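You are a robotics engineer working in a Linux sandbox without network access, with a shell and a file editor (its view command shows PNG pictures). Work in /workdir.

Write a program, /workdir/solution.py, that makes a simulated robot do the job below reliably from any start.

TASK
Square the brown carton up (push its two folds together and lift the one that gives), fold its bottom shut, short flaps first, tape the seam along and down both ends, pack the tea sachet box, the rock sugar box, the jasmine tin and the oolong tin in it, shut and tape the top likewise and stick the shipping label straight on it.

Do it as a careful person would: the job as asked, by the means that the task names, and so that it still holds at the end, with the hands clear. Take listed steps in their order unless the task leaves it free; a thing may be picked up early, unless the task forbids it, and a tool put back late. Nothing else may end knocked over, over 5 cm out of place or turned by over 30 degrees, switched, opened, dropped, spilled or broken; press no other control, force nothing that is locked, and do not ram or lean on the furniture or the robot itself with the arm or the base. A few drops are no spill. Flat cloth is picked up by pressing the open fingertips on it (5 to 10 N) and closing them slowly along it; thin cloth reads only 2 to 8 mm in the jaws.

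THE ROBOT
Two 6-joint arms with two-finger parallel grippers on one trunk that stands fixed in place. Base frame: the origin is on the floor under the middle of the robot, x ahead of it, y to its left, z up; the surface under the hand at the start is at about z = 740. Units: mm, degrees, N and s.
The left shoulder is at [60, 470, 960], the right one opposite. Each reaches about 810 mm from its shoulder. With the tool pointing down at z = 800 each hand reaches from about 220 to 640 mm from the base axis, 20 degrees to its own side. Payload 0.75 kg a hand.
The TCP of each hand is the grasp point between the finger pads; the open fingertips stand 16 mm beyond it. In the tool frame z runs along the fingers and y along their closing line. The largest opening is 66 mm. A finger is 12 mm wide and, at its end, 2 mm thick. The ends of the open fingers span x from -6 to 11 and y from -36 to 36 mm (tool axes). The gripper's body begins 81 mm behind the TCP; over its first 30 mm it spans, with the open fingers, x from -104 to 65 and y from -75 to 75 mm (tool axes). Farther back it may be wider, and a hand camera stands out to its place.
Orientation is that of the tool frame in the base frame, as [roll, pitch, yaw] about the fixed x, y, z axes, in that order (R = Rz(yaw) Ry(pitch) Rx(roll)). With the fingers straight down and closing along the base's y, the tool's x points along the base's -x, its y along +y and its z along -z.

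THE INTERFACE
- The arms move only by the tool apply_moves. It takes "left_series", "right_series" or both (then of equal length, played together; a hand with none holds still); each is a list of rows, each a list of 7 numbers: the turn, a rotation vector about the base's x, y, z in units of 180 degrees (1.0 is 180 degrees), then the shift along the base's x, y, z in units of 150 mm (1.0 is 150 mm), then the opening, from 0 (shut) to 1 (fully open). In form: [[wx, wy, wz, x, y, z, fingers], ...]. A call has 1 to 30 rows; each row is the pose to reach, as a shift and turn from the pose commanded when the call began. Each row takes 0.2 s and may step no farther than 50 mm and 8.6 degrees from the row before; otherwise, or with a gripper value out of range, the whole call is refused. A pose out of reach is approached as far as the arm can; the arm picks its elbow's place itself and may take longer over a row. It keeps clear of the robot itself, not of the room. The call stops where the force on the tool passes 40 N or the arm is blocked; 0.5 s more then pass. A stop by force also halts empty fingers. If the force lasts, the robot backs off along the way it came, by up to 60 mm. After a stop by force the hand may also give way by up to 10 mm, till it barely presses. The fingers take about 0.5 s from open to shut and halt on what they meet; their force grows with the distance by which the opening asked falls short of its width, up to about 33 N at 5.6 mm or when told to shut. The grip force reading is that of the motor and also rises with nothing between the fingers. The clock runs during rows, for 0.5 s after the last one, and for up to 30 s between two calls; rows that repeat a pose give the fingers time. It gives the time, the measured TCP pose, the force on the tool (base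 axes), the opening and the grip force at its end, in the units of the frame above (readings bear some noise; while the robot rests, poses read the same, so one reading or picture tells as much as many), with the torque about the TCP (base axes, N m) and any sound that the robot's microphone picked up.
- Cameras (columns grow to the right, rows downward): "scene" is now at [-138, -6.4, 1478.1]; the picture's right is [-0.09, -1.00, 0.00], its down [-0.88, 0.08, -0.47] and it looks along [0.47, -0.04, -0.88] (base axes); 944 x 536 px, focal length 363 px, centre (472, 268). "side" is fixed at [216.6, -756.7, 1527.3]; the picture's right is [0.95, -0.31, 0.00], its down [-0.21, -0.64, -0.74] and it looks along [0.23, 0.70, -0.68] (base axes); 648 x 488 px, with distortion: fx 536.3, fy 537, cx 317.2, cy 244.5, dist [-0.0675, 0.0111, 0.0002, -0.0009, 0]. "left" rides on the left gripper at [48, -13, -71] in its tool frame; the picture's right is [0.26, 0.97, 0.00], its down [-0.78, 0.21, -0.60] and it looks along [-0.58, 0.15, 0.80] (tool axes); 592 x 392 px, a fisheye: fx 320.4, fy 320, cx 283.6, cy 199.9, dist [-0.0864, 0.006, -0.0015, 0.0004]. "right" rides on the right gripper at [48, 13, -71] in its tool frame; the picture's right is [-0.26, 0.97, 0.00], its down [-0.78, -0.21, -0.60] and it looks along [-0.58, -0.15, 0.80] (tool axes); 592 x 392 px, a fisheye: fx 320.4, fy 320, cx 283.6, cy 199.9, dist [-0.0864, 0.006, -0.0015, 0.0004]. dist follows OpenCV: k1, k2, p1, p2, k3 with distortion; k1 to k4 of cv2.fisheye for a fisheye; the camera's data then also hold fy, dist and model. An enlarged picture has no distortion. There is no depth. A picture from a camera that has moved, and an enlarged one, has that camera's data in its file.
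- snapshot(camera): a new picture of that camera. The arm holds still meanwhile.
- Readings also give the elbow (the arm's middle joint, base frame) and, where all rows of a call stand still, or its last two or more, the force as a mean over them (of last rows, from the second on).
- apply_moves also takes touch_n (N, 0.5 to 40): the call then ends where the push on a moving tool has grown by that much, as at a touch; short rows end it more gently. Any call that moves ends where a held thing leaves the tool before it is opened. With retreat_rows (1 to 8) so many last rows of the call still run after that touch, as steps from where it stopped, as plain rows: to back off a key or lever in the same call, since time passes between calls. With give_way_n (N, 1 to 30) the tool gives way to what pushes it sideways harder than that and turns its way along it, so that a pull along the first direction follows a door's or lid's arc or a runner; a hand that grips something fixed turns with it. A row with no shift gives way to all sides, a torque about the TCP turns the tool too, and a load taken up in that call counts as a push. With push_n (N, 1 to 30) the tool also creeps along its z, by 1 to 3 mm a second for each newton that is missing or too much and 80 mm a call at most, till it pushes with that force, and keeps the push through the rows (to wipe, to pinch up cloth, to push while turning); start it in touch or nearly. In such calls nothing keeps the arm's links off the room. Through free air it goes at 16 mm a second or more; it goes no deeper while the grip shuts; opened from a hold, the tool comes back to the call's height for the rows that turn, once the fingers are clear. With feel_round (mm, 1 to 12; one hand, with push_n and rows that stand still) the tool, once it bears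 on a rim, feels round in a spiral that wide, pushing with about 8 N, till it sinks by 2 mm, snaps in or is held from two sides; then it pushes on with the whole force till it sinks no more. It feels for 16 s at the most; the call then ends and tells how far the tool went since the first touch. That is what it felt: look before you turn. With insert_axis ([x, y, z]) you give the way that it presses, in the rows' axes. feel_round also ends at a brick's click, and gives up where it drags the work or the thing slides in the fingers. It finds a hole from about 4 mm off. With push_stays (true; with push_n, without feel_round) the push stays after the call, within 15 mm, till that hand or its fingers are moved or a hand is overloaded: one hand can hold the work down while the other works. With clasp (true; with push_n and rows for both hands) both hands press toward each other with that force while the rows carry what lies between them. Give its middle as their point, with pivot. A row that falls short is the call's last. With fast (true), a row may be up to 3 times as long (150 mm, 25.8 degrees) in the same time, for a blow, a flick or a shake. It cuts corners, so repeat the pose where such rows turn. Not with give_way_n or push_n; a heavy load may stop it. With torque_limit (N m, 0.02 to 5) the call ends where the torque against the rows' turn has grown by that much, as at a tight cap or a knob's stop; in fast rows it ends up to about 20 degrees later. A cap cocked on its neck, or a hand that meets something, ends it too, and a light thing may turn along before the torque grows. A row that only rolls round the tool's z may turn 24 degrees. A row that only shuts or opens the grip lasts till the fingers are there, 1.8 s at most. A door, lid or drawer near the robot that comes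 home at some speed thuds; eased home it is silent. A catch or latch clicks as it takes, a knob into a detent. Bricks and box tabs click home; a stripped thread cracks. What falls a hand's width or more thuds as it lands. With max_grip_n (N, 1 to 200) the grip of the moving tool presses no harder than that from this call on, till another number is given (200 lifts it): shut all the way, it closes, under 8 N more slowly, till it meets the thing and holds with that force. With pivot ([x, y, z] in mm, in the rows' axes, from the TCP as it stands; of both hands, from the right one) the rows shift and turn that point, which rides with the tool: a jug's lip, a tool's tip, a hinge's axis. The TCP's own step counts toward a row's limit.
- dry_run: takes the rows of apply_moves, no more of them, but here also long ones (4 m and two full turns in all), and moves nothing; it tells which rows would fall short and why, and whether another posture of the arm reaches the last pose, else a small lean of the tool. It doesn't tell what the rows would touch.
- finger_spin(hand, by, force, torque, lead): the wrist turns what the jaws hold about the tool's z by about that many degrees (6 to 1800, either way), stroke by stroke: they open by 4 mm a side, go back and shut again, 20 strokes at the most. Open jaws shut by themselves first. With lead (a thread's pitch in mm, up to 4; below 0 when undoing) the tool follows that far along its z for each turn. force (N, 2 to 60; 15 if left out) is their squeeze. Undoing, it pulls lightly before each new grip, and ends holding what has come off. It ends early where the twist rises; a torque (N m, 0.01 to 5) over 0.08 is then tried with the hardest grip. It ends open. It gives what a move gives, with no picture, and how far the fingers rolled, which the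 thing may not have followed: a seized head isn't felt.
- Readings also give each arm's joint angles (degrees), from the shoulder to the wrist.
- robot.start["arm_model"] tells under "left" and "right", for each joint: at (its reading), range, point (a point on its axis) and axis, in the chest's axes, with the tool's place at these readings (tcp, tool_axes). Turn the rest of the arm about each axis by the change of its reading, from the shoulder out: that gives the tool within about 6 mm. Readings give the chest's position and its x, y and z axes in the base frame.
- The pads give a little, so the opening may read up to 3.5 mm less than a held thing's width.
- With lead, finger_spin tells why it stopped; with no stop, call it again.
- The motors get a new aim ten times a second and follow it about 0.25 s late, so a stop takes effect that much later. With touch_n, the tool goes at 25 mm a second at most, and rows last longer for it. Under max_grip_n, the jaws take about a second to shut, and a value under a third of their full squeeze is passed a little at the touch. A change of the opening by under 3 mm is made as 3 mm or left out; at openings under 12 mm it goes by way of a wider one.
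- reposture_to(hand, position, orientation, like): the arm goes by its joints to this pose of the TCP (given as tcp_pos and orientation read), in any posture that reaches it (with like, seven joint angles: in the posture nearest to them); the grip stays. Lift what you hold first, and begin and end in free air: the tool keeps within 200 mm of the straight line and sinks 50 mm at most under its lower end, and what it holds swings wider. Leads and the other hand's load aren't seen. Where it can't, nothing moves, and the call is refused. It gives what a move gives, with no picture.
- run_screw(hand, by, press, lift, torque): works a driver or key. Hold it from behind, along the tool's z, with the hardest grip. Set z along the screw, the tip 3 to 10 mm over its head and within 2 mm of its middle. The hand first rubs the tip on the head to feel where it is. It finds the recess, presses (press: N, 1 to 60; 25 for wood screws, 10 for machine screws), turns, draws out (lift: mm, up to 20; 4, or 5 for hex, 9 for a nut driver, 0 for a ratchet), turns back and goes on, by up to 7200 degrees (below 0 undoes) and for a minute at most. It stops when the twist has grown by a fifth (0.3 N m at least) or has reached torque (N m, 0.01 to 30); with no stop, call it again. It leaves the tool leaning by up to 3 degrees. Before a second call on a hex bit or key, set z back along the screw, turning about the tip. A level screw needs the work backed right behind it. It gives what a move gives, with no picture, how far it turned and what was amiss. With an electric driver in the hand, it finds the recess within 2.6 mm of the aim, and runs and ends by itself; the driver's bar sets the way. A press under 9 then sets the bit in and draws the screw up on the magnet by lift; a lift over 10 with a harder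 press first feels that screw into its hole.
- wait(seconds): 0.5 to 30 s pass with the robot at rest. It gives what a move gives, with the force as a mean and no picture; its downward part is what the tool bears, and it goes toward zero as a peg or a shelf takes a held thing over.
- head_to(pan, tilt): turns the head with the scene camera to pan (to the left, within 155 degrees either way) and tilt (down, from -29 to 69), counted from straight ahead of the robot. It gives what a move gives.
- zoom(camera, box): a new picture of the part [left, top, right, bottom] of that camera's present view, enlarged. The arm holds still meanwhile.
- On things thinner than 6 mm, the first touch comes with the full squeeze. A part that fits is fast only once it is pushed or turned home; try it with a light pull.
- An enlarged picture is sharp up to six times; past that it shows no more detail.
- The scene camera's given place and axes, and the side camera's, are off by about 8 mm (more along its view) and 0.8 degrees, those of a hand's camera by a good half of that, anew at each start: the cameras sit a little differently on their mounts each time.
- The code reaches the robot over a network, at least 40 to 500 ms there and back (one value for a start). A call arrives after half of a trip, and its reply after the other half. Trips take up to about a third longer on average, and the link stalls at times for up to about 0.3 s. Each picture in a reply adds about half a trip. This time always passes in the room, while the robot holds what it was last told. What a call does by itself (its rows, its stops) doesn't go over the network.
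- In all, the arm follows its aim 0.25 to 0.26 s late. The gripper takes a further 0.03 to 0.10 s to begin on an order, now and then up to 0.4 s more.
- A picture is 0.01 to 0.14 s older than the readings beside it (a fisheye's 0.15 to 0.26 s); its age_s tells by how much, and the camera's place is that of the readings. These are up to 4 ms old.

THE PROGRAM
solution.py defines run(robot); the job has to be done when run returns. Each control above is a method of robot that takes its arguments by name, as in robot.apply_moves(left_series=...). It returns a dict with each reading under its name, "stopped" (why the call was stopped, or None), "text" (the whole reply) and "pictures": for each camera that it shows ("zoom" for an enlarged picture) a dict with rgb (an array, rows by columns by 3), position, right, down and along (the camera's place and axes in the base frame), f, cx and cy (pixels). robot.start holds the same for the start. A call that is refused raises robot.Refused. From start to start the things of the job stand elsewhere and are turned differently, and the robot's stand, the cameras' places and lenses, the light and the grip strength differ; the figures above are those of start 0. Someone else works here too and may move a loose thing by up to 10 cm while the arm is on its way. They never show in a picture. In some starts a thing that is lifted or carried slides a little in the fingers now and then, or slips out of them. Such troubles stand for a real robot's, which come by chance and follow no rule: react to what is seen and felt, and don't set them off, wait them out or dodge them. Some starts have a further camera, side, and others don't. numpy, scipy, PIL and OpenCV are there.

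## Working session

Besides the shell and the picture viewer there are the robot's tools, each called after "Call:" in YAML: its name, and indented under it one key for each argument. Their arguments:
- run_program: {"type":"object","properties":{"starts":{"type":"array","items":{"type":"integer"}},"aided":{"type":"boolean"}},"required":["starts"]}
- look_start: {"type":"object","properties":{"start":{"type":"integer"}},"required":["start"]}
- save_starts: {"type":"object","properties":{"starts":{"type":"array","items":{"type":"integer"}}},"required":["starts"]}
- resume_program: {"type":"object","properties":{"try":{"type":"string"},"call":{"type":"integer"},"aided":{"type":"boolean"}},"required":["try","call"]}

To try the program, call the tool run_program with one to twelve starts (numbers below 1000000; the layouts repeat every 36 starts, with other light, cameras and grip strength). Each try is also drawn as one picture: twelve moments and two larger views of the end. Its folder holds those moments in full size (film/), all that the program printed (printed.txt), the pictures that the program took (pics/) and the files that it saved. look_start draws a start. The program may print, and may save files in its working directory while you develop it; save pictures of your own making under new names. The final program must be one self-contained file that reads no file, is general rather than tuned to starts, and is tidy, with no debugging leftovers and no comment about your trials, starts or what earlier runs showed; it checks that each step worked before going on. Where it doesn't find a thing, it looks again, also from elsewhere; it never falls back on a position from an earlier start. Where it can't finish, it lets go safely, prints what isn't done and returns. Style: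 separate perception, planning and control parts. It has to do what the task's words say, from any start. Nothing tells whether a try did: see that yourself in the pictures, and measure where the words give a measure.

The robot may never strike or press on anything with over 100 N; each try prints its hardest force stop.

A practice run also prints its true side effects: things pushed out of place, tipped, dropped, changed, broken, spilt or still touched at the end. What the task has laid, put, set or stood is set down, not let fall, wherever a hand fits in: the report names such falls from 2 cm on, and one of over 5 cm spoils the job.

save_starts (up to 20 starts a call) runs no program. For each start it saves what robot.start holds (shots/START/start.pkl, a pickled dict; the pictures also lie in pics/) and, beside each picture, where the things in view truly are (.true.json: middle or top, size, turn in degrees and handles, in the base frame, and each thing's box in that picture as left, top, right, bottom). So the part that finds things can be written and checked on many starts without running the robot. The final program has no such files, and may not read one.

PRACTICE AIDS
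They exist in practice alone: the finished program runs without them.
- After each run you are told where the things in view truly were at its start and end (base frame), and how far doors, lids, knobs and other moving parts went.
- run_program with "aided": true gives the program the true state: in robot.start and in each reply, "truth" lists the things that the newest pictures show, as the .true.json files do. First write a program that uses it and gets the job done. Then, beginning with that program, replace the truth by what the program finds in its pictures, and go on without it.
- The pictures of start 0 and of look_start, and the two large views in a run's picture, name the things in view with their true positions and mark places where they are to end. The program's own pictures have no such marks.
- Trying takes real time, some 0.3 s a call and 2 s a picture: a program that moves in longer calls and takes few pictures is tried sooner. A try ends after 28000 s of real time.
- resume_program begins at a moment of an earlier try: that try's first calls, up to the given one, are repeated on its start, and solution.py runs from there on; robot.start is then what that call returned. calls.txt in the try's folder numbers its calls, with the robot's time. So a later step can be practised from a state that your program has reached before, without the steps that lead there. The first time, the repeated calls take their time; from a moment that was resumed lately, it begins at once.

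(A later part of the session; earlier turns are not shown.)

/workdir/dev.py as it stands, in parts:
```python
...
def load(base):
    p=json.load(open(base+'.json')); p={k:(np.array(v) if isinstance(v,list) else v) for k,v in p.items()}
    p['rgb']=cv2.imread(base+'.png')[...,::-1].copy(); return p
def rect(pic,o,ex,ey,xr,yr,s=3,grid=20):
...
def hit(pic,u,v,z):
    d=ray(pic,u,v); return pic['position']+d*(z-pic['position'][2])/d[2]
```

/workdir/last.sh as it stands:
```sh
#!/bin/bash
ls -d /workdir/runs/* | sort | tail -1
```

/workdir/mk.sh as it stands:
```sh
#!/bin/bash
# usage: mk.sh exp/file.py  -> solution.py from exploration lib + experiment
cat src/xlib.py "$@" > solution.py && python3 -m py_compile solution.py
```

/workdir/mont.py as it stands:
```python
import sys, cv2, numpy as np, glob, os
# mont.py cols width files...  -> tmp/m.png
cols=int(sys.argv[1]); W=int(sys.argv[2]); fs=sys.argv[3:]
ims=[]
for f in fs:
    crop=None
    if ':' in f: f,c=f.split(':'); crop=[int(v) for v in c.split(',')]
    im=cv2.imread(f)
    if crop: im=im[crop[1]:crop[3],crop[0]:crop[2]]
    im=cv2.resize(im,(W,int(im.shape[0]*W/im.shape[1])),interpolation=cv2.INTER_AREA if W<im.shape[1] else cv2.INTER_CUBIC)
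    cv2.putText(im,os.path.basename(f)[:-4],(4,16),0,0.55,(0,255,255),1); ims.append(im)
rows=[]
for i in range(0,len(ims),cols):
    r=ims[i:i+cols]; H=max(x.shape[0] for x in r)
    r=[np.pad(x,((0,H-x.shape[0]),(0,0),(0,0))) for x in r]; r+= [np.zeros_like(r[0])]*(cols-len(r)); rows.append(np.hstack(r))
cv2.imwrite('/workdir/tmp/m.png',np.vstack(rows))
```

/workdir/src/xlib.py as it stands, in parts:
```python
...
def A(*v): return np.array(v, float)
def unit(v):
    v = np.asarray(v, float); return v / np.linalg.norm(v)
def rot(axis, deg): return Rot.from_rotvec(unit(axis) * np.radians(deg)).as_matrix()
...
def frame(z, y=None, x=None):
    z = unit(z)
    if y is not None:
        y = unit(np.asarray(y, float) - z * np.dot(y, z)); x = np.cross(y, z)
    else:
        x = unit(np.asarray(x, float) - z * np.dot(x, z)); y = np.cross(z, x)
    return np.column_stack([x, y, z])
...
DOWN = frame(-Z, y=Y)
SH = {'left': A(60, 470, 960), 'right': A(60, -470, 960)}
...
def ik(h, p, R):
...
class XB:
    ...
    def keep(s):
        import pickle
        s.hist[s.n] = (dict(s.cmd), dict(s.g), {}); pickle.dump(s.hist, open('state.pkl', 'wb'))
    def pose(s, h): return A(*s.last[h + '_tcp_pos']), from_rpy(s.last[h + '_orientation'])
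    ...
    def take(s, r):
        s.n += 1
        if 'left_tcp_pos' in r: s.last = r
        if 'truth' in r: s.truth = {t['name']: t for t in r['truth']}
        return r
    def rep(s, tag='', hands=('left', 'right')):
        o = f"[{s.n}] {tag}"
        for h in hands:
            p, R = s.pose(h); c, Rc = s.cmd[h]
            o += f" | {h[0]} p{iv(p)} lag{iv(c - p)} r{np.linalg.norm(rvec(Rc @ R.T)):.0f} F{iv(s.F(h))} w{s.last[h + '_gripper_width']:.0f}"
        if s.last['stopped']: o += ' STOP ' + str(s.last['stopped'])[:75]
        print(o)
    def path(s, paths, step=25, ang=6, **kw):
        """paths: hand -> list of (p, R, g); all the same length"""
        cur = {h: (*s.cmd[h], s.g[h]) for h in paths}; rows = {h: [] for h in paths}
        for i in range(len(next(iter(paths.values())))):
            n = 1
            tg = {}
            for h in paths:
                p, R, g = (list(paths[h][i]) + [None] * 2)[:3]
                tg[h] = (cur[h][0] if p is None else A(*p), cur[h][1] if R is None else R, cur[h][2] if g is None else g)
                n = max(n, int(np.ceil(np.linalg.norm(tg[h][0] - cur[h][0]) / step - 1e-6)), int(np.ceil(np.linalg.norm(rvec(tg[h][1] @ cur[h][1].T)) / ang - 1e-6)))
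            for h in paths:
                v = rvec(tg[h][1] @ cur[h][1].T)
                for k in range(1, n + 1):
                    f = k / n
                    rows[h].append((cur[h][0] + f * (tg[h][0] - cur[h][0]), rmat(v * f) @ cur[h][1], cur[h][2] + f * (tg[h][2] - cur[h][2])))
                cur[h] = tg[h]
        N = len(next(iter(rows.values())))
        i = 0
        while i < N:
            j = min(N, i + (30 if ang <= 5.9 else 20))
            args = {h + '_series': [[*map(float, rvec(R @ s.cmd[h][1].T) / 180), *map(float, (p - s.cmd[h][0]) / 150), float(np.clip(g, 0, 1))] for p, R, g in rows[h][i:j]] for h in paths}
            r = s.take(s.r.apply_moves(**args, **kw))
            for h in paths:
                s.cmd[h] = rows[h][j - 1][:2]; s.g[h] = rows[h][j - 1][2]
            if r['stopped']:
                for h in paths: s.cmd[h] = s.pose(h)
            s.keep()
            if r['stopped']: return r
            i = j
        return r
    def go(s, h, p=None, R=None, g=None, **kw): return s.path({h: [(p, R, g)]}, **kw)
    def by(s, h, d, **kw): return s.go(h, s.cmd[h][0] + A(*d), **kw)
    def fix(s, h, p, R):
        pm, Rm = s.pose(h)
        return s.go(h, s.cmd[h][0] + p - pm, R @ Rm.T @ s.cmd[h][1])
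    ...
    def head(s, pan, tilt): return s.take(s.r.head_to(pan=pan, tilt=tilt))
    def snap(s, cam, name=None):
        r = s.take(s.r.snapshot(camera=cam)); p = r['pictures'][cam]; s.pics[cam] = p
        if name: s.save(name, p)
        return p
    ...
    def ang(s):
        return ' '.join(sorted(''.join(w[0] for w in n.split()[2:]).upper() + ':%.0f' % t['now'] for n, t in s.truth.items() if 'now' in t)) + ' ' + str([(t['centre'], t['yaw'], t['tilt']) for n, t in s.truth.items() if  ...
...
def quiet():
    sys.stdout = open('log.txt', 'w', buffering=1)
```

View /workdir/tmp/m.png

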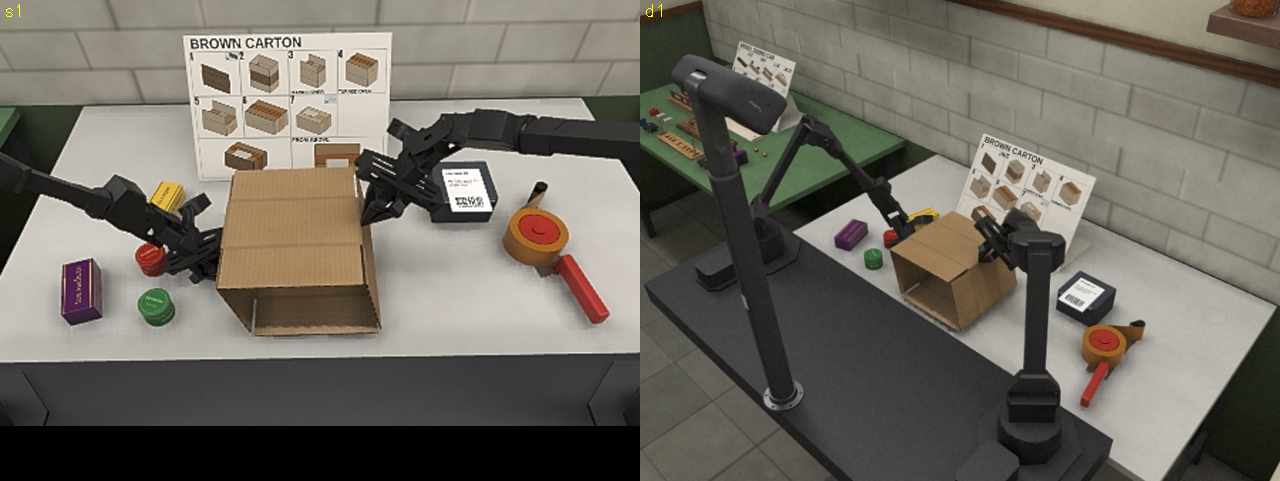

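```bash
cd /workdir
cat > exp/e8.py << 'EOF'
def run(robot):
    quiet()
    b = XB(robot, (10, 19))
    b.snap('scene')
    b.by('right', (0, -60, 10), step=10); b.rep('r off'); print(b.ang())
    b.by('left', (0, 25, 0), step=10); b.by('left', (0, 10, 120)); b.rep('l off'); print(b.ang())
    b.take(robot.wait(seconds=10)); print(b.ang())
    b.take(robot.wait(seconds=30)); print(b.ang())
    b.snap('scene', 's1'); print(b.ang()); print(b.truth)
EOF
./mk.sh exp/e8.py
```

```text
(no output)
```

Call:
resume_program:
  try: "010_start5"
  call: 19
  aided: true

```text
start 5: the program ran to its end; ended at 77 s after 7 calls; force stops 0; side effects: none; picture: runs/011_start5/film.png
truly, at the start (base frame, mm): brown carton middle [380.0, 45.0, 742.0], turned -90.0 degrees; tea sachet box middle [346.0, 427.0, 761.0], turned 17.0 degrees; brown carton inside top [335.0, 45.0, 818.0], turned -90.0 degrees; rock sugar box middle [562.0, 319.0, 758.0], turned -14.0 degrees; jasmine tin middle [309.0, 283.0, 761.0], turned -109.0 degrees; oolong tin middle [415.0, 312.0, 761.0], turned -56.0 degrees; shipping label middle [535.0, -300.0, 815.0], turned -90.0 degrees; brown carton back wall middle [380.0, -105.0, 751.0], turned to 178.0 degrees (shut 90.0, open 0.0); brown carton back bottom flap middle [291.0, -105.0, 751.0], turned to 0.0 degrees (shut 90.0, open 0.0); brown carton right bottom flap middle [295.0, -140.0, 744.0], turned to -0.0 degrees (shut 90.0, open 0.0); brown carton back top flap middle [469.0, -105.0, 751.0], turned to 0.0 degrees (shut 90.0, open 0.0); brown carton front bottom flap middle [291.0, 45.0, 742.0], turned to 0.0 degrees (shut 90.0, open 0.0); brown carton left wall middle [380.0, 80.0, 748.0], turned to 2.0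 degrees (shut 90.0, open 0.0); brown carton left bottom flap middle [295.0, 80.0, 748.0], turned to 0.0 degrees (shut 90.0, open 0.0); brown carton front top flap middle [469.0, 45.0, 742.0], turned to 0.0 degrees (shut 90.0, open 0.0); brown carton left top flap middle [465.0, 80.0, 748.0], turned to 0.0 degrees (shut 90.0, open 0.0)
truly, at the end (base frame, mm): brown carton middle [383.0, 39.0, 742.0], turned -91.0 degrees; tea sachet box middle [346.0, 427.0, 761.0], turned 17.0 degrees; brown carton inside top [338.0, 40.0, 818.0], turned -91.0 degrees; rock sugar box middle [562.0, 319.0, 758.0], turned -14.0 degrees; jasmine tin middle [309.0, 283.0, 761.0], turned -109.0 degrees; oolong tin middle [415.0, 312.0, 761.0], turned -56.0 degrees; shipping label middle [535.0, -300.0, 815.0], turned -90.0 degrees; brown carton back wall middle [381.0, -71.0, 847.0], turned to 137.3 degrees (shut 90.0, open 0.0); brown carton left wall middle [384.0, 95.0, 796.0], turned to 42.7 degrees (shut 90.0, open 0.0); brown carton back bottom flap middle [292.0, -70.0, 847.0], turned to 0.0 degrees (shut 90.0, open 0.0); brown carton right wall middle [380.0, -128.0, 793.0], turned to 42.7 degrees (shut 90.0, open 0.0); brown carton back top flap middle [470.0, -73.0, 847.0], turned to 0.0 degrees (shut 90.0, open 0.0); brown carton left bottom flap middle [299.0, 96.0, 796.0], turned to 0.0 degrees (shut 90.0, open 0.0); brown carton right bottom flap middle [295.0, -126.0, 793.0], turned to -0.0 degrees (shut 90.0, open 0.0); brown carton left top flap middle [468.0, 94.0, 796.0], turned to 0.0 degrees (shut 90.0, open 0.0); brown carton front bottom flap middle [294.0, 40.0, 742.0], turned to 0.1 degrees (shut 90.0, open 0.0)
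truly, parts that move: brown carton back wall turns from 90 (shut) to 0 (open) degrees: 178 at the start, 77.6 to 178 on the way, 137.3 at the end; brown carton back bottom flap turns from 90 (shut) to 0 (open) degrees: 0 at the start, 0 to 0 on the way, 0 at the end; brown carton right bottom flap turns from 90 (shut) to 0 (open) degrees: -0 at the start, -0 to -0 on the way, -0 at the end; brown carton back top flap turns from 90 (shut) to 0 (open) degrees: 0 at the start, 0 to 0 on the way, 0 at the end; brown carton front bottom flap turns from 90 (shut) to 0 (open) degrees: 0 at the start, 0 to 0.1 on the way, 0.1 at the end; brown carton left wall turns from 90 (shut) to 0 (open) degrees: 2 at the start, 2 to 102.4 on the way, 42.7 at the end; brown carton left bottom flap turns from 90 (shut) to 0 (open) degrees: 0 at the start, 0 to 0 on the way, 0 at the end; brown carton front top flap turns from 90 (shut) to 0 (open) degrees: 0 at the start, 0 to 0 on the way, 0 at the end
```

```bash
cd /workdir; cut -c1-300 $(./last.sh)/log.txt; tail -3 $(./last.sh)/calls.txt
```

```text
[21] r off | l p(384,167,755) lag(-7,-5,-1) r2 F(4,3,4) w0 | r p(381,-131,924) lag(0,-0,6) r1 F(4,3,-0) w0
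BBF:0 BTF:0 BW:137 FBF:0 LBF:0 LTF:0 LW:43 RBF:-0 RW:43 [([383.0, 39.0, 742.0], -91.0, 0)]
[23] l off | l p(370,200,860) lag(7,-2,14) r2 F(-0,0,-2) w0 | r p(380,-132,924) lag(1,0,6) r1 F(4,3,0) w0
BBF:0 BTF:0 BW:137 LBF:0 LTF:0 LW:43 RBF:-0 RTF:-0 RW:43 [([383.0, 39.0, 742.0], -91.0, 0)]
BBF:0 BTF:0 BW:137 LBF:0 LTF:0 LW:43 RBF:-0 RTF:-0 RW:43 [([383.0, 39.0, 742.0], -91.0, 0)]
BBF:0 BTF:0 BW:137 LBF:0 LTF:0 LW:43 RBF:-0 RTF:-0 RW:43 [([383.0, 39.0, 742.0], -91.0, 0)]
BBF:0 BTF:0 BW:137 FBF:0 LBF:0 LTF:0 LW:43 RBF:-0 RW:43 [([383.0, 39.0, 742.0], -91.0, 0)]
{'brown carton': {'name': 'brown carton', 'centre': [383.0, 39.0, 742.0], 'size': [220.0, 101.0, 4.0], 'yaw': -91.0, 'tilt': 0, 'foot_top_z': [740.0, 743.0]}, 'tea sachet box': {'name': 'tea sachet box', 'centre': [346.0, 427.0, 761.0], 'size': [110.0, 55.0, 42.0], 'yaw': 17.0, 'tilt': 0, 'foot_top_
24 45.1 s wait
25 76.0 s wait
26 76.3 s snapshot
```

```bash
cd /workdir; cat > exp/e9.py << 'EOF'
def run(robot):
    quiet()
    b = XB(robot, (11, 23))
    b.snap('scene')
    d = unit(A(0.55, -0.35, -0.77)); RL = frame(d, x=-Z)
    b.go('left', (300, 260, 900), DOWN, 0)
    tip = A(270, 70, 743.5)
    b.go('left', (215, 200, 860), RL); b.go('left', tip - d * 70, RL); b.go('left', tip - d * 16 + A(0, 0, 8)); b.fix('left', tip - d * 16 + A(0, 0, 8), RL); b.rep('pre')
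    b.by('left', (0, 0, -12)); b.rep('pin')
    RR = rot(X, 36) @ DOWN; dr = RR[:, 2]
    def arc(th, r=125):
        t = np.radians(th); return A(380, -71 - r * np.cos(t), 743.5 + r * np.sin(t)) + 3.5 * A(0, -np.sin(t), -np.cos(t)) - dr * 16
    b.go('right', (380, -230, 900), RR); b.go('right', arc(30) + A(0, -25, 0))
    cur = 30
    for top in (90, 110, 130, 150, 165):
        b.path({'right': [(arc(t), RR, 0) for t in list(range(cur, top, 8)) + [top]]}); b.rep(top, ['right']); print('   held', b.ang())
        cur = max(30, top - 85)
        b.path({'right': [(arc(t), RR, 0) for t in list(range(top, cur, -8)) + [cur]]}); print('   free', b.ang())
    b.snap('scene', 's1'); b.snap('side', 'd1')
EOF
./mk.sh exp/e9.py
```

```text
(no output)
```

Call:
resume_program:
  try: "011_start5"
  call: 23
  aided: true

```text
start 5: the program ran to its end; ended at 81 s after 21 calls; force stops 0; side effects: none; picture: runs/012_start5/film.png
truly, at the start (base frame, mm): brown carton middle [380.0, 45.0, 742.0], turned -90.0 degrees; tea sachet box middle [346.0, 427.0, 761.0], turned 17.0 degrees; brown carton inside top [335.0, 45.0, 818.0], turned -90.0 degrees; rock sugar box middle [562.0, 319.0, 758.0], turned -14.0 degrees; jasmine tin middle [309.0, 283.0, 761.0], turned -109.0 degrees; oolong tin middle [415.0, 312.0, 761.0], turned -56.0 degrees; shipping label middle [535.0, -300.0, 815.0], turned -90.0 degrees; brown carton back wall middle [380.0, -105.0, 751.0], turned to 178.0 degrees (shut 90.0, open 0.0); brown carton back bottom flap middle [291.0, -105.0, 751.0], turned to 0.0 degrees (shut 90.0, open 0.0); brown carton right bottom flap middle [295.0, -140.0, 744.0], turned to -0.0 degrees (shut 90.0, open 0.0); brown carton back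 top flap middle [469.0, -105.0, 751.0], turned to 0.0 degrees (shut 90.0, open 0.0); brown carton front bottom flap middle [291.0, 45.0, 742.0], turned to 0.0 degrees (shut 90.0, open 0.0); brown carton left wall middle [380.0, 80.0, 748.0], turned to 2.0 degrees (shut 90.0, open 0.0); brown carton left bottom flap middle [295.0, 80.0, 748.0], turned to 0.0 degrees (shut 90.0, open 0.0); brown carton front top flap middle [469.0, 45.0, 742.0], turned to 0.0 degrees (shut 90.0, open 0.0); brown carton left top flap middle [465.0, 80.0, 748.0], turned to 0.0 degrees (shut 90.0, open 0.0)
truly, at the end (base frame, mm): brown carton middle [385.0, 161.0, 742.0], turned -91.0 degrees; tea sachet box middle [346.0, 427.0, 761.0], turned 17.0 degrees; brown carton inside top [340.0, 162.0, 818.0], turned -91.0 degrees; rock sugar box middle [562.0, 319.0, 758.0], turned -14.0 degrees; jasmine tin middle [308.0, 299.0, 761.0], turned -116.0 degrees; oolong tin middle [415.0, 312.0, 761.0], turned -56.0 degrees; shipping label middle [535.0, -300.0, 815.0], turned -90.0 degrees; brown carton front bottom flap middle [296.0, 163.0, 742.0], turned to 0.1 degrees (shut 90.0, open 0.0); brown carton left bottom flap middle [301.0, 202.0, 766.0], turned to 0.0 degrees (shut 90.0, open 0.0); brown carton back bottom flap middle [293.0, 19.0, 787.0], turned to 0.0 degrees (shut 90.0, open 0.0); brown carton right wall middle [381.0, -21.0, 763.0], turned to 16.0 degrees (shut 90.0, open 0.0); brown carton back wall middle [382.0, 17.0, 787.0], turned to 164.0 degrees (shut 90.0, open 0.0); brown carton right bottom flap middle [296.0, -19.0, 762.0], turned to -0.0 degrees (shut 90.0, open 0.0); brown carton back top flap middle [471.0, 16.0, 787.0], turned to 0.0 degrees (shut 90.0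, open 0.0); brown carton left wall middle [386.0, 200.0, 766.0], turned to 16.0 degrees (shut 90.0, open 0.0); brown carton left top flap middle [471.0, 198.0, 766.0], turned to 0.0 degrees (shut 90.0, open 0.0)
truly, parts that move: brown carton back wall turns from 90 (shut) to 0 (open) degrees: 178 at the start, 77.6 to 178 on the way, 164 at the end; brown carton back bottom flap turns from 90 (shut) to 0 (open) degrees: 0 at the start, 0 to 0 on the way, 0 at the end; brown carton right bottom flap turns from 90 (shut) to 0 (open) degrees: -0 at the start, -0 to -0 on the way, -0 at the end; brown carton back top flap turns from 90 (shut) to 0 (open) degrees: 0 at the start, 0 to 0 on the way, 0 at the end; brown carton front bottom flap turns from 90 (shut) to 0 (open) degrees: 0 at the start, 0 to 0.1 on the way, 0.1 at the end; brown carton left wall turns from 90 (shut) to 0 (open) degrees: 2 at the start, 2 to 102.4 on the way, 16 at the end; brown carton left bottom flap turns from 90 (shut) to 0 (open) degrees: 0 at the start, 0 to 0 on the way, 0 at the end; brown carton front top flap turns from 90 (shut) to 0 (open) degrees: 0 at the start, 0 to 0 on the way, 0 at the end
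```

```bash
cd /workdir; cut -c1-300 $(./last.sh)/log.txt; cd $(./last.sh); python3 ../../mont.py 2 560 s1.png:250,100,700,400 d1.png
```

```text
[29] pre | l p(227,130,818) lag(69,-109,-109) r1 F(-0,3,2) w0 | r p(379,-133,924) lag(2,1,5) r1 F(2,2,-2) w0
[30] pin | l p(227,130,818) lag(69,-109,-121) r1 F(-0,1,1) w0 | r p(379,-133,924) lag(2,1,5) r1 F(2,0,-1) w0
[33] 90 | r p(377,-87,889) lag(3,3,-7) r1 F(-4,-2,0) w0
   held BBF:0 BTF:0 BW:137 FBF:0 LBF:0 LW:43 RBF:-0 RTF:-0 RW:43 [([386.0, 107.0, 742.0], -91.0, 0)]
   free BBF:0 BTF:0 BW:138 FBF:0 LBF:0 LW:42 RBF:-0 RTF:-0 RW:42 [([386.0, 107.0, 742.0], -91.0, 0)]
[35] 110 | r p(374,-46,880) lag(6,5,-5) r1 F(-2,-3,0) w0
   held BBF:0 BTF:0 BW:138 FBF:0 LBF:0 LW:42 RBF:-0 RTF:-0 RW:42 [([386.0, 107.0, 742.0], -91.0, 0)]
   free BBF:0 BTF:0 BW:138 FBF:0 LBF:0 LW:42 RBF:-0 RTF:-0 RW:42 [([386.0, 107.0, 742.0], -91.0, 0)]
[37] 130 | r p(378,-9,859) lag(2,6,-5) r0 F(-3,-4,1) w0
   held BBF:0 BTF:0 BW:143 FBF:0 LBF:0 LW:37 RBF:-0 RTF:-0 RW:37 [([387.0, 124.0, 742.0], -92.0, 0)]
   free BBF:0 BTF:0 BW:147 FBF:0 LBF:0 LW:33 RBF:-0 RTF:-0 RW:33 [([387.0, 124.0, 742.0], -92.0, 0)]
[39] 150 | r p(376,20,826) lag(4,7,-4) r0 F(-3,-5,1) w0
   held BBF:0 BTF:0 BW:158 FBF:0 LBF:0 LW:22 RBF:-0 RTF:-0 RW:22 [([388.0, 149.0, 742.0], -92.0, 0)]
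   free BBF:0 BTF:0 BW:156 FBF:0 LBF:0 LW:24 RBF:-0 RTF:-0 RW:24 [([387.0, 149.0, 742.0], -92.0, 0)]
[41] 165 | r p(377,33,797) lag(3,6,-5) r1 F(-3,-4,2) w0
   held BBF:0 BTF:0 BW:170 FBF:0 LBF:0 LW:10 RBF:-0 RTF:-0 RW:10 [([385.0, 163.0, 742.0], -91.0, 0)]
   free BBF:0 BTF:0 BW:164 FBF:0 LBF:0 LW:16 RBF:-0 RTF:-0 RW:16 [([385.0, 161.0, 742.0], -91.0, 0)]
```

View /workdir/tmp/m.png

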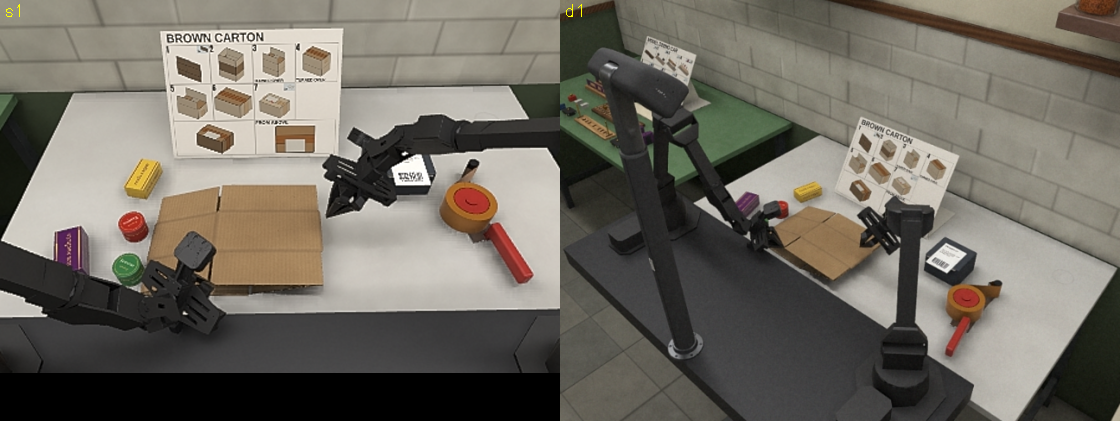

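```bash
cd /workdir; python3 - << 'EOF'
from dev import *
d = unit(A(0.55, -0.35, -0.77)); RL = frame(d, x=-Z)
tip = A(270, 70, 743.5)
for p,R in ((A(300,260,900),DOWN),(A(215,200,860),RL),(tip-d*70,RL),(A(227,130,818),RL),(tip-d*16,RL)):
    print(p,ik('left',p,R))
EOF
cat > exp/e9b.py << 'EOF'
def run(robot):
    quiet()
    print(robot.start['text'])
    r = robot.dry_run(left_series=[[0,0,0,0.1,0,0,0],[0,0,0,0,0,-0.1,0]]); print(r['text'])
EOF
./mk.sh exp/e9b.py; sed -n 24,31p runs/012_start5/calls.txt
```

```text
[300. 260. 900.] [array([ 41.2,   0.9, 121.2,  -0. ,  57.9,  41.2])]
[215. 200. 860.] [array([ 77.1,  -3.6, 150.3, -85.7,  27.1, 122.1]), array([ 77.1,  -3.6, 150.3,  94.3, -27.1, -57.9])]
[231.8  94.3 796.9] [array([ 78.4,  22.7, 129.1, -94.3,  27.7, 133.1]), array([ 78.4,  22.7, 129.1,  85.7, -27.7, -46.9])]
[227. 130. 818.] [array([ 77.9,  14.8, 136.9, -94.7,  27.5, 133.1]), array([ 77.9,  14.8, 136.9,  85.3, -27.5, -46.9])]
[261.3  75.6 755.7] [array([  74.1,   32.6,  122.6, -105.3,   26.5,  141.2]), array([ 74.1,  32.6, 122.6,  74.7, -26.5, -38.8])]
24 34.6 s snapshot
25 36.9 s apply_moves
26 39.7 s apply_moves
27 41.3 s apply_moves
28 42.3 s apply_moves
29 43.4 s apply_moves
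30 44.4 s apply_moves
31 46.2 s apply_moves
```

Call:
resume_program:
  try: "012_start5"
  call: 28

```text
start 5: the program ran to its end; ended at 43 s after 1 calls; force stops 0; side effects: none; picture: runs/013_start5/film.png
truly, at the start (base frame, mm): brown carton middle [380.0, 45.0, 742.0], turned -90.0 degrees; tea sachet box middle [346.0, 427.0, 761.0], turned 17.0 degrees; brown carton inside top [335.0, 45.0, 818.0], turned -90.0 degrees; rock sugar box middle [562.0, 319.0, 758.0], turned -14.0 degrees; jasmine tin middle [309.0, 283.0, 761.0], turned -109.0 degrees; oolong tin middle [415.0, 312.0, 761.0], turned -56.0 degrees; shipping label middle [535.0, -300.0, 815.0], turned -90.0 degrees; brown carton back wall middle [380.0, -105.0, 751.0], turned to 178.0 degrees (shut 90.0, open 0.0); brown carton back bottom flap middle [291.0, -105.0, 751.0], turned to 0.0 degrees (shut 90.0, open 0.0); brown carton right bottom flap middle [295.0, -140.0, 744.0], turned to -0.0 degrees (shut 90.0, open 0.0); brown carton back top flap middle [469.0, -105.0, 751.0], turned to 0.0 degrees (shut 90.0, open 0.0); brown carton front bottom flap middle [291.0, 45.0, 742.0], turned to 0.0 degrees (shut 90.0, open 0.0); brown carton left wall middle [380.0, 80.0, 748.0], turned to 2.0 degrees (shut 90.0, open 0.0); brown carton left bottom flap middle [295.0, 80.0, 748.0], turned to 0.0 degrees (shut 90.0, open 0.0); brown carton front top flap middle [469.0, 45.0, 742.0], turned to 0.0 degrees (shut 90.0, open 0.0); brown carton left top flap middle [465.0, 80.0, 748.0], turned to 0.0 degrees (shut 90.0, open 0.0)
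truly, at the end (base frame, mm): brown carton middle [383.0, 39.0, 742.0], turned -91.0 degrees; tea sachet box middle [346.0, 427.0, 761.0], turned 17.0 degrees; brown carton inside top [338.0, 40.0, 818.0], turned -91.0 degrees; rock sugar box middle [562.0, 319.0, 758.0], turned -14.0 degrees; jasmine tin middle [309.0, 283.0, 761.0], turned -109.0 degrees; oolong tin middle [415.0, 312.0, 761.0], turned -56.0 degrees; shipping label middle [535.0, -300.0, 815.0], turned -90.0 degrees; brown carton left bottom flap middle [299.0, 96.0, 796.0], turned to 0.0 degrees (shut 90.0, open 0.0); brown carton back wall middle [381.0, -71.0, 847.0], turned to 137.3 degrees (shut 90.0, open 0.0); brown carton right wall middle [380.0, -128.0, 793.0], turned to 42.7 degrees (shut 90.0, open 0.0); brown carton back bottom flap middle [292.0, -70.0, 847.0], turned to 0.0 degrees (shut 90.0, open 0.0); brown carton front bottom flap middle [294.0, 40.0, 742.0], turned to 0.1 degrees (shut 90.0, open 0.0); brown carton back top flap middle [470.0, -73.0, 847.0], turned to 0.0 degrees (shut 90.0, open 0.0); brown carton right bottom flap middle [295.0, -126.0, 793.0], turned to -0.0 degrees (shut 90.0, open 0.0); brown carton right top flap middle [465.0, -129.0, 793.0], turned to -0.0 degrees (shut 90.0, open 0.0); brown carton left wall middle [384.0, 95.0, 796.0], turned to 42.7 degrees (shut 90.0, open 0.0)
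truly, parts that move: brown carton back wall turns from 90 (shut) to 0 (open) degrees: 178 at the start, 77.6 to 178 on the way, 137.3 at the end; brown carton back bottom flap turns from 90 (shut) to 0 (open) degrees: 0 at the start, 0 to 0 on the way, 0 at the end; brown carton right bottom flap turns from 90 (shut) to 0 (open) degrees: -0 at the start, -0 to -0 on the way, -0 at the end; brown carton back top flap turns from 90 (shut) to 0 (open) degrees: 0 at the start, 0 to 0 on the way, 0 at the end; brown carton front bottom flap turns from 90 (shut) to 0 (open) degrees: 0 at the start, 0 to 0.1 on the way, 0.1 at the end; brown carton left wall turns from 90 (shut) to 0 (open) degrees: 2 at the start, 2 to 102.4 on the way, 42.7 at the end; brown carton left bottom flap turns from 90 (shut) to 0 (open) degrees: 0 at the start, 0 to 0 on the way, 0 at the end; brown carton front top flap turns from 90 (shut) to 0 (open) degrees: 0 at the start, 0 to 0 on the way, 0 at the end
```

```bash
cd /workdir; cut -c1-400 $(./last.sh)/log.txt | grep -v right_
```

```text
time_s: 42.3
left_tcp_pos: [226.8, 130.1, 818.1]
left_orientation: [179.9, 40.4, 147.2]
left_contact_force: [-0.2, 2.3, 1.9]
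left_moment: [-0.02, 0.12, -0.07]
left_gripper_width: 0.0
left_gripper_force: 25.2
left_joint angles: [77.9, 14.9, 0.0, 137.0, -95.2, 27.6, 133.3]
left_elbow: [87.9, 338.2, 1234.9]
left hand out of reach, approached as far as the arm can: row 1 (row 1: the arm would meet the robot's body; short by 24.0 mm and 0.0 degrees)
left joints allow a turn about the tool's z of: [0.0, -40.0]
chest position: [0.0, 0.2, 960.1]
chest axes: [[1.0, 0.0, 0.0], [0.0, 1.0, 0.0], [0.0, 0.0, 1.0]]
head pan, tilt: [0.1, 52.1]
left hand would fall short: row 2 (row 2: the arm would meet the robot's body; short by 21.0 mm and 0.0 degrees; no clear posture reaches the last pose from here; it does with the tool turned by [-1.0, 13.0, -7.0] degrees about the base axes)
```

```bash
cd /workdir; python3 - << 'EOF'
from dev import *
ims=[]
for s in (0,2,22):
    p=load(f'shots/{s}/pics/000_scene')
    a=rect(p,(0,0,833),-Y,X,(-700,700),(-300,300),s=0.7,grid=100)
    ims.append(a)
cv2.imwrite('tmp/m.png',np.vstack(ims[:2]))
p=load('runs/012_start5/s1')
print(hit(p,470,315,833), hit(p,470,315,740))
EOF
```

```text
[250.4   5.  833. ] [303.5   5.7 740. ]
```

View /workdir/tmp/m.png

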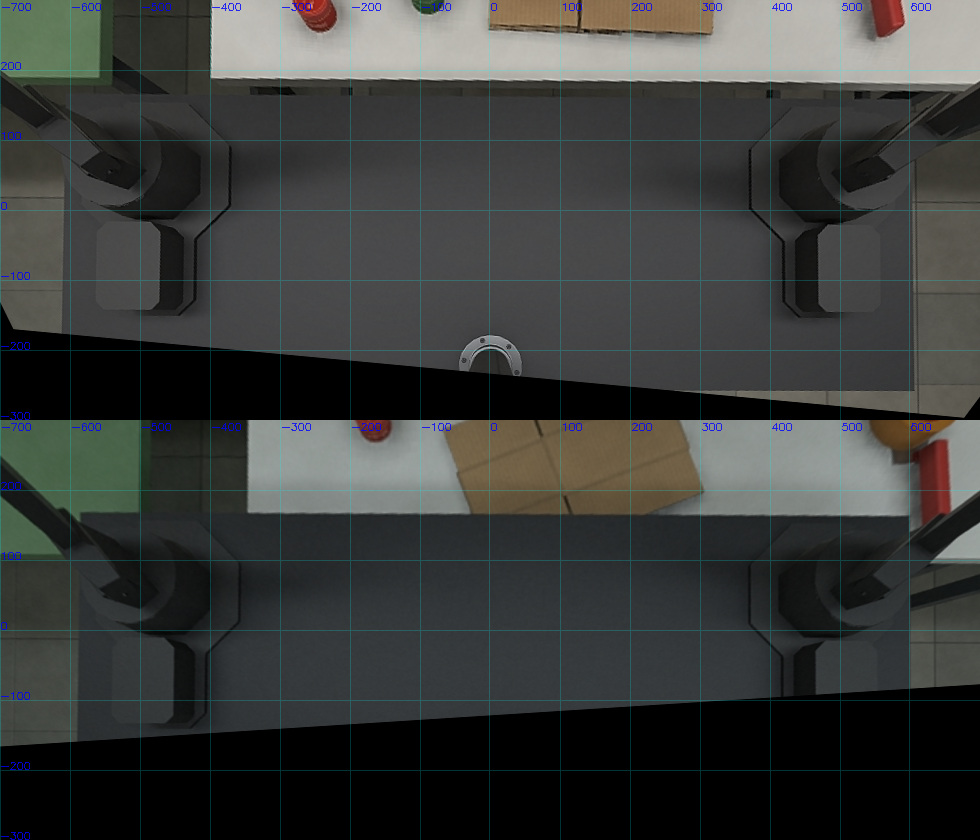

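```bash
cd /workdir
python3 - << 'EOF'
s=open('src/xlib.py').read()
s=s.replace("""            s.keep()
            if r['stopped']: return r""","""            s.keep()
            for l in r['text'].split('\\n'):
                if 'out of reach' in l: print('   !!', l[:200])
            if r['stopped']: return r""")
open('src/xlib.py','w').write(s)
EOF
cat > exp/e10.py << 'EOF'
def run(robot):
    quiet()
    b = XB(robot); b.n = 17
    RL = rot(X, -36) @ DOWN; RR = rot(X, 36) @ DOWN
    b.cmd = {'left': (A(377, 162, 754), RL), 'right': (A(381, -123, 911), RR)}; b.g = {'left': 0, 'right': 0}
    b.snap('scene'); print(b.ang())
    b.by('right', (0, 15, 3), step=8); print(b.ang())
    b.by('left', (0, 30, 5), step=6); b.rep('l off'); print(b.ang())
    b.by('left', (0, 10, 200)); print(b.ang())
    RL = rot(X, -20) @ rot(Z, 90) @ DOWN
    bw = A(*b.truth['brown carton back wall']['centre']); print(bw)
    b.go('left', bw + A(0, 70, 50), RL, 1); b.by('left', (0, 0, -45), touch_n=4); b.rep('top'); print(b.ang())
    b.by('right', (0, -80, 20)); print(b.ang())
    for top in (95, 115, 135, 155):
        th = np.radians(b.truth['brown carton left wall']['now']); p0 = b.cmd['left'][0] + A(0, 0, -3)
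        b.path({'left': [(p0 + 150 * A(0, np.cos(th) - np.cos(t), np.sin(t) - np.sin(th)), RL, 1) for t in np.linspace(th, np.radians(top), 8)]}, step=8); b.rep(top, ['left']); print('  held', b.ang())
        b.by('left', (0, 0, 930 - b.cmd['left'][0][2]), step=4); print('  free', b.ang())
        bw = A(*b.truth['brown carton back wall']['centre'])
        if b.truth['brown carton left wall']['now'] < 55: break
        b.go('left', bw + A(0, 70, 35)); b.by('left', (0, 0, -30), touch_n=4); print('  touch', b.ang())
    b.snap('scene', 's1'); b.snap('side', 'd1')
EOF
./mk.sh exp/e10.py
```

```text
(no output)
```

Call:
resume_program:
  try: "010_start5"
  call: 16
  aided: true

```text
start 5: the program ran to its end; ended at 89 s after 27 calls; force stops 0; side effects: none; picture: runs/014_start5/film.png
truly, at the start (base frame, mm): brown carton middle [380.0, 45.0, 742.0], turned -90.0 degrees; tea sachet box middle [346.0, 427.0, 761.0], turned 17.0 degrees; brown carton inside top [335.0, 45.0, 818.0], turned -90.0 degrees; rock sugar box middle [562.0, 319.0, 758.0], turned -14.0 degrees; jasmine tin middle [309.0, 283.0, 761.0], turned -109.0 degrees; oolong tin middle [415.0, 312.0, 761.0], turned -56.0 degrees; shipping label middle [535.0, -300.0, 815.0], turned -90.0 degrees; brown carton back wall middle [380.0, -105.0, 751.0], turned to 178.0 degrees (shut 90.0, open 0.0); brown carton back bottom flap middle [291.0, -105.0, 751.0], turned to 0.0 degrees (shut 90.0, open 0.0); brown carton right bottom flap middle [295.0, -140.0, 744.0], turned to -0.0 degrees (shut 90.0, open 0.0); brown carton back top flap middle [469.0, -105.0, 751.0], turned to 0.0 degrees (shut 90.0, open 0.0); brown carton front bottom flap middle [291.0, 45.0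, 742.0], turned to 0.0 degrees (shut 90.0, open 0.0); brown carton left wall middle [380.0, 80.0, 748.0], turned to 2.0 degrees (shut 90.0, open 0.0); brown carton left bottom flap middle [295.0, 80.0, 748.0], turned to 0.0 degrees (shut 90.0, open 0.0); brown carton front top flap middle [469.0, 45.0, 742.0], turned to 0.0 degrees (shut 90.0, open 0.0); brown carton left top flap middle [465.0, 80.0, 748.0], turned to 0.0 degrees (shut 90.0, open 0.0)
truly, at the end (base frame, mm): brown carton middle [432.0, -6.0, 818.0], turned -92.0 degrees; tea sachet box middle [346.0, 427.0, 761.0], turned 17.0 degrees; brown carton inside top [386.0, -58.0, 874.0], turned -92.0 degrees; rock sugar box middle [562.0, 319.0, 758.0], turned -14.0 degrees; jasmine tin middle [309.0, 283.0, 761.0], turned -109.0 degrees; oolong tin middle [415.0, 313.0, 761.0], turned -57.0 degrees; shipping label middle [535.0, -300.0, 815.0], turned -90.0 degrees; brown carton left wall middle [432.0, -3.0, 899.0], turned to 44.7 degrees (shut 90.0, open 0.0); brown carton back wall middle [427.0, -158.0, 824.0], turned to 135.3 degrees (shut 90.0, open 0.0); brown carton back bottom flap middle [338.0, -155.0, 824.0], turned to -0.0 degrees (shut 90.0, open 0.0); brown carton left bottom flap middle [347.0, 0.0, 899.0], turned to 0.5 degrees (shut 90.0, open 0.0); brown carton left top flap middle [517.0, -6.0, 899.0], turned to 0.0 degrees (shut 90.0, open 0.0); brown carton front bottom flap middle [343.0, -3.0, 819.0], turned to 1.2 degrees (shut 90.0, open 0.0); brown carton back top flap middle [516.0, -161.0, 823.0], turned to 1.4 degrees (shut 90.0, open 0.0); brown carton right bottom flap middle [342.0, -159.0, 743.0], turned to 0.9 degrees (shut 90.0, open 0.0); brown carton right wall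 middle [427.0, -162.0, 743.0], turned to 44.7 degrees (shut 90.0, open 0.0)
truly, parts that move: brown carton back wall turns from 90 (shut) to 0 (open) degrees: 178 at the start, 52.8 to 178 on the way, 135.3 at the end; brown carton back bottom flap turns from 90 (shut) to 0 (open) degrees: 0 at the start, 0 to 0 on the way, -0 at the end; brown carton right bottom flap turns from 90 (shut) to 0 (open) degrees: -0 at the start, -0 to 0.9 on the way, 0.9 at the end; brown carton back top flap turns from 90 (shut) to 0 (open) degrees: 0 at the start, 0 to 1.8 on the way, 1.4 at the end; brown carton front bottom flap turns from 90 (shut) to 0 (open) degrees: 0 at the start, 0 to 2.7 on the way, 1.2 at the end; brown carton left wall turns from 90 (shut) to 0 (open) degrees: 2 at the start, 2 to 127.2 on the way, 44.7 at the end; brown carton left bottom flap turns from 90 (shut) to 0 (open) degrees: 0 at the start, 0 to 0.5 on the way, 0.5 at the end; brown carton front top flap turns from 90 (shut) to 0 (open) degrees: 0 at the start, 0 to 0 on the way, 0 at the end
```

```bash
cd /workdir; cut -c1-300 $(./last.sh)/log.txt
```

```text
BBF:0 BTF:0 BW:124 FBF:0 LBF:0 LTF:0 LW:56 RBF:-0 RW:56 [([383.0, 40.0, 742.0], -91.0, 0)]
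BBF:0 BTF:0 BW:117 FBF:0 LBF:0 LTF:0 LW:63 RBF:-0 RW:63 [([382.0, 40.0, 743.0], -91.0, 0)]
[20] l off | l p(375,188,755) lag(2,4,4) r1 F(2,-5,1) w0 | r p(377,-148,896) lag(4,40,18) r1 F(-0,-2,0) w0
BBF:0 BTF:0 BW:129 FBF:0 LBF:0 LTF:0 LW:51 RBF:-0 RW:51 [([374.0, 61.0, 748.0], -90.0, 3)]
BBF:0 BTF:0 BW:128 FBF:0 LBF:0 LTF:0 LW:52 RBF:-0 RW:52 [([376.0, 99.0, 869.0], -91.0, 29)]
[379. -41. 932.]
[23] top | l p(380,32,965) lag(0,0,0) r0 F(-4,4,-2) w66 | r p(378,-148,896) lag(3,40,18) r1 F(-1,-2,-1) w0 STOP stopped in row 2 (left hand): the force on the tool changed by as much as w
BBF:-0 BTF:0 BW:73 FBF:2 LBF:0 LTF:0 LW:107 RBF:-0 RW:107 [([428.0, 6.0, 853.0], -108.0, 83)]
BBF:-0 BTF:0 BW:99 FBF:1 LBF:0 LTF:0 LW:81 RBF:0 RW:81 [([419.0, 3.0, 852.0], -93.0, 81)]
[25] 95 | l p(380,63,955) lag(0,5,7) r2 F(4,-4,-0) w66
  held BBF:-0 BTF:0 BW:107 FBF:1 LBF:0 LTF:0 LW:73 RBF:0 RW:73 [([420.0, 18.0, 848.0], -93.0, 73)]
  free BBF:-0 BTF:0 BW:108 FBF:1 LBF:0 LTF:0 LW:72 RBF:0 RW:72 [([420.0, 19.0, 847.0], -93.0, 72)]
  touch BBF:-0 BTF:1 BW:90 FBF:2 LBF:0 LTF:0 LW:90 RBF:0 RW:90 [([430.0, -69.0, 853.0], 115.0, 90)]
[29] 115 | l p(425,6,878) lag(-3,-1,-7) r1 F(6,-2,7) w66
  held BBF:-0 BTF:1 BW:107 FBF:2 LBF:0 LTF:0 LW:73 RBF:0 RW:73 [([433.0, -38.0, 848.0], -95.0, 73)]
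  free BBF:-0 BTF:1 BW:109 FBF:1 LBF:0 LTF:0 LW:71 RBF:0 RW:71 [([432.0, -37.0, 847.0], -95.0, 71)]
   !! left hand out of reach, approached as far as the arm can: row 4 (row 4: the arm is stretched; short by 12.0 mm and 0.0 degrees)
  touch BBF:-0 BTF:2 BW:93 FBF:2 LBF:0 LTF:0 LW:87 RBF:0 RW:87 [([431.0, -74.0, 853.0], -93.0, 87)]
[34] 135 | l p(420,55,837) lag(2,-1,13) r1 F(4,-4,-1) w66
  held BBF:-0 BTF:2 BW:130 FBF:1 LBF:0 LTF:0 LW:50 RBF:1 RW:50 [([431.0, -16.0, 826.0], -91.0, 50)]
  free BBF:-0 BTF:2 BW:125 FBF:1 LBF:0 LTF:0 LW:55 RBF:1 RW:55 [([431.0, -24.0, 833.0], -91.0, 55)]
   !! left hand out of reach, approached as far as the arm can: row 6 (row 6: the arm is stretched; short by 18.0 mm and 0.0 degrees)
  touch BBF:-0 BTF:2 BW:95 FBF:1 LBF:0 LTF:0 LW:85 RBF:1 RW:85 [([430.0, -75.0, 855.0], -92.0, 86)]
[40] 155 | l p(431,86,804) lag(4,-1,5) r1 F(4,-2,-1) w65
  held BBF:-0 BTF:1 BW:141 FBF:1 LBF:0 LTF:0 LW:39 RBF:1 RW:39 [([432.0, 1.0, 810.0], -92.0, 38)]
  free BBF:-0 BTF:1 BW:135 FBF:1 LBF:0 LTF:0 LW:45 RBF:1 RW:45 [([432.0, -6.0, 818.0], -92.0, 44)]
```

```bash
cd /workdir
cat >> src/xlib.py << 'EOF'
def settle(b, tg, n=2, tol=1.2, **kw):
    """tg: hand -> (p, R): correct the command by the measured error"""
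    for k in range(n):
        er = {h: tg[h][0] - b.pose(h)[0] for h in tg}
        if max(np.linalg.norm(e) for e in er.values()) < tol: break
        b.path({h: [(b.cmd[h][0] + er[h], tg[h][1] @ b.pose(h)[1].T @ b.cmd[h][1], None)] for h in tg}, **kw)
def W(b): return 180 - b.truth['brown carton back wall']['now']
EOF
cat > exp/e11.py << 'EOF'
def folds(b):
    c = A(*b.truth['brown carton back wall']['pivot']); d = A(*b.truth['brown carton left wall']['pivot']); u = unit((d - c) * A(1, 1, 0))
    return c + u * 370, c, u
def run(robot):
    quiet()
    b = XB(robot)
    b.head(0, 52); b.snap('scene')
    zt = {}
    for hr, ov in ((8, 10), (6.5, 10), (5, 10), (9.5, 10), (11, 10), (8, 7), (6.5, 14)):
        a, c, u = folds(b); w = np.cross(u, Z); a[2] = c[2] = 740
        R = {'left': rot(w, -36) @ frame(-Z, y=u), 'right': rot(w, 36) @ frame(-Z, y=u)}
        tip = {'left': A(0, 0, 16), 'right': A(0, -34, 16)}; g = {'left': 0, 'right': 1}
        P = {'left': a + u * 14 - R['left'] @ tip['left'], 'right': c - u * 14 - R['right'] @ tip['right']}
        b.path({h: [(P[h] + Z * 30, R[h], g[h])] for h in SH})
        settle(b, {h: (P[h] + Z * 18, R[h]) for h in SH}, n=1)
        if not zt:
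            for h in SH:
                c0 = b.cmd[h]; p0 = b.pose(h)[0]
                b.by(h, (0, 0, -25), touch_n=6); zt[h] = b.pose(h)[0][2]; print(h, 'table', zt[h] - P[h][2]); b.cmd[h] = (c0[0] + Z * (b.pose(h)[0] - p0)[2], c0[1])
                b.by(h, (0, 0, 30))
        P['left'][2] = zt['left'] + 0.5; P['right'][2] = zt['right'] + hr
        settle(b, {h: (P[h] + Z * 6, R[h]) for h in SH}, n=1)
        P['left'] -= u * 5; P['right'] += u * 5
        settle(b, {h: (P[h], R[h]) for h in SH}, n=2); b.rep(f'hr {hr} ov {ov} dz {[round(b.pose(h)[0][2] - zt[h], 1) for h in SH]}')
        L, C = b.cmd['left'][0] - u * (9 + ov), b.cmd['right'][0] + u * (9 + ov)
        b.path({'left': [(L, None, None)] * 2, 'right': [(C + Z * 2, None, None)] * 2}, step=6); b.rep('push'); 
        b.go('right', C + Z * 38 + u * 3, step=6); b.rep('lift'); print('   W', W(b), b.ang()[-40:])
        b.go('right', C - Z * 0, step=8)
        b.path({'left': [(L + u * 30, None, 0.2)], 'right': [(C - u * 30, None, None)]}, step=8)
EOF
./mk.sh exp/e11.py
```

```text
(no output)
```

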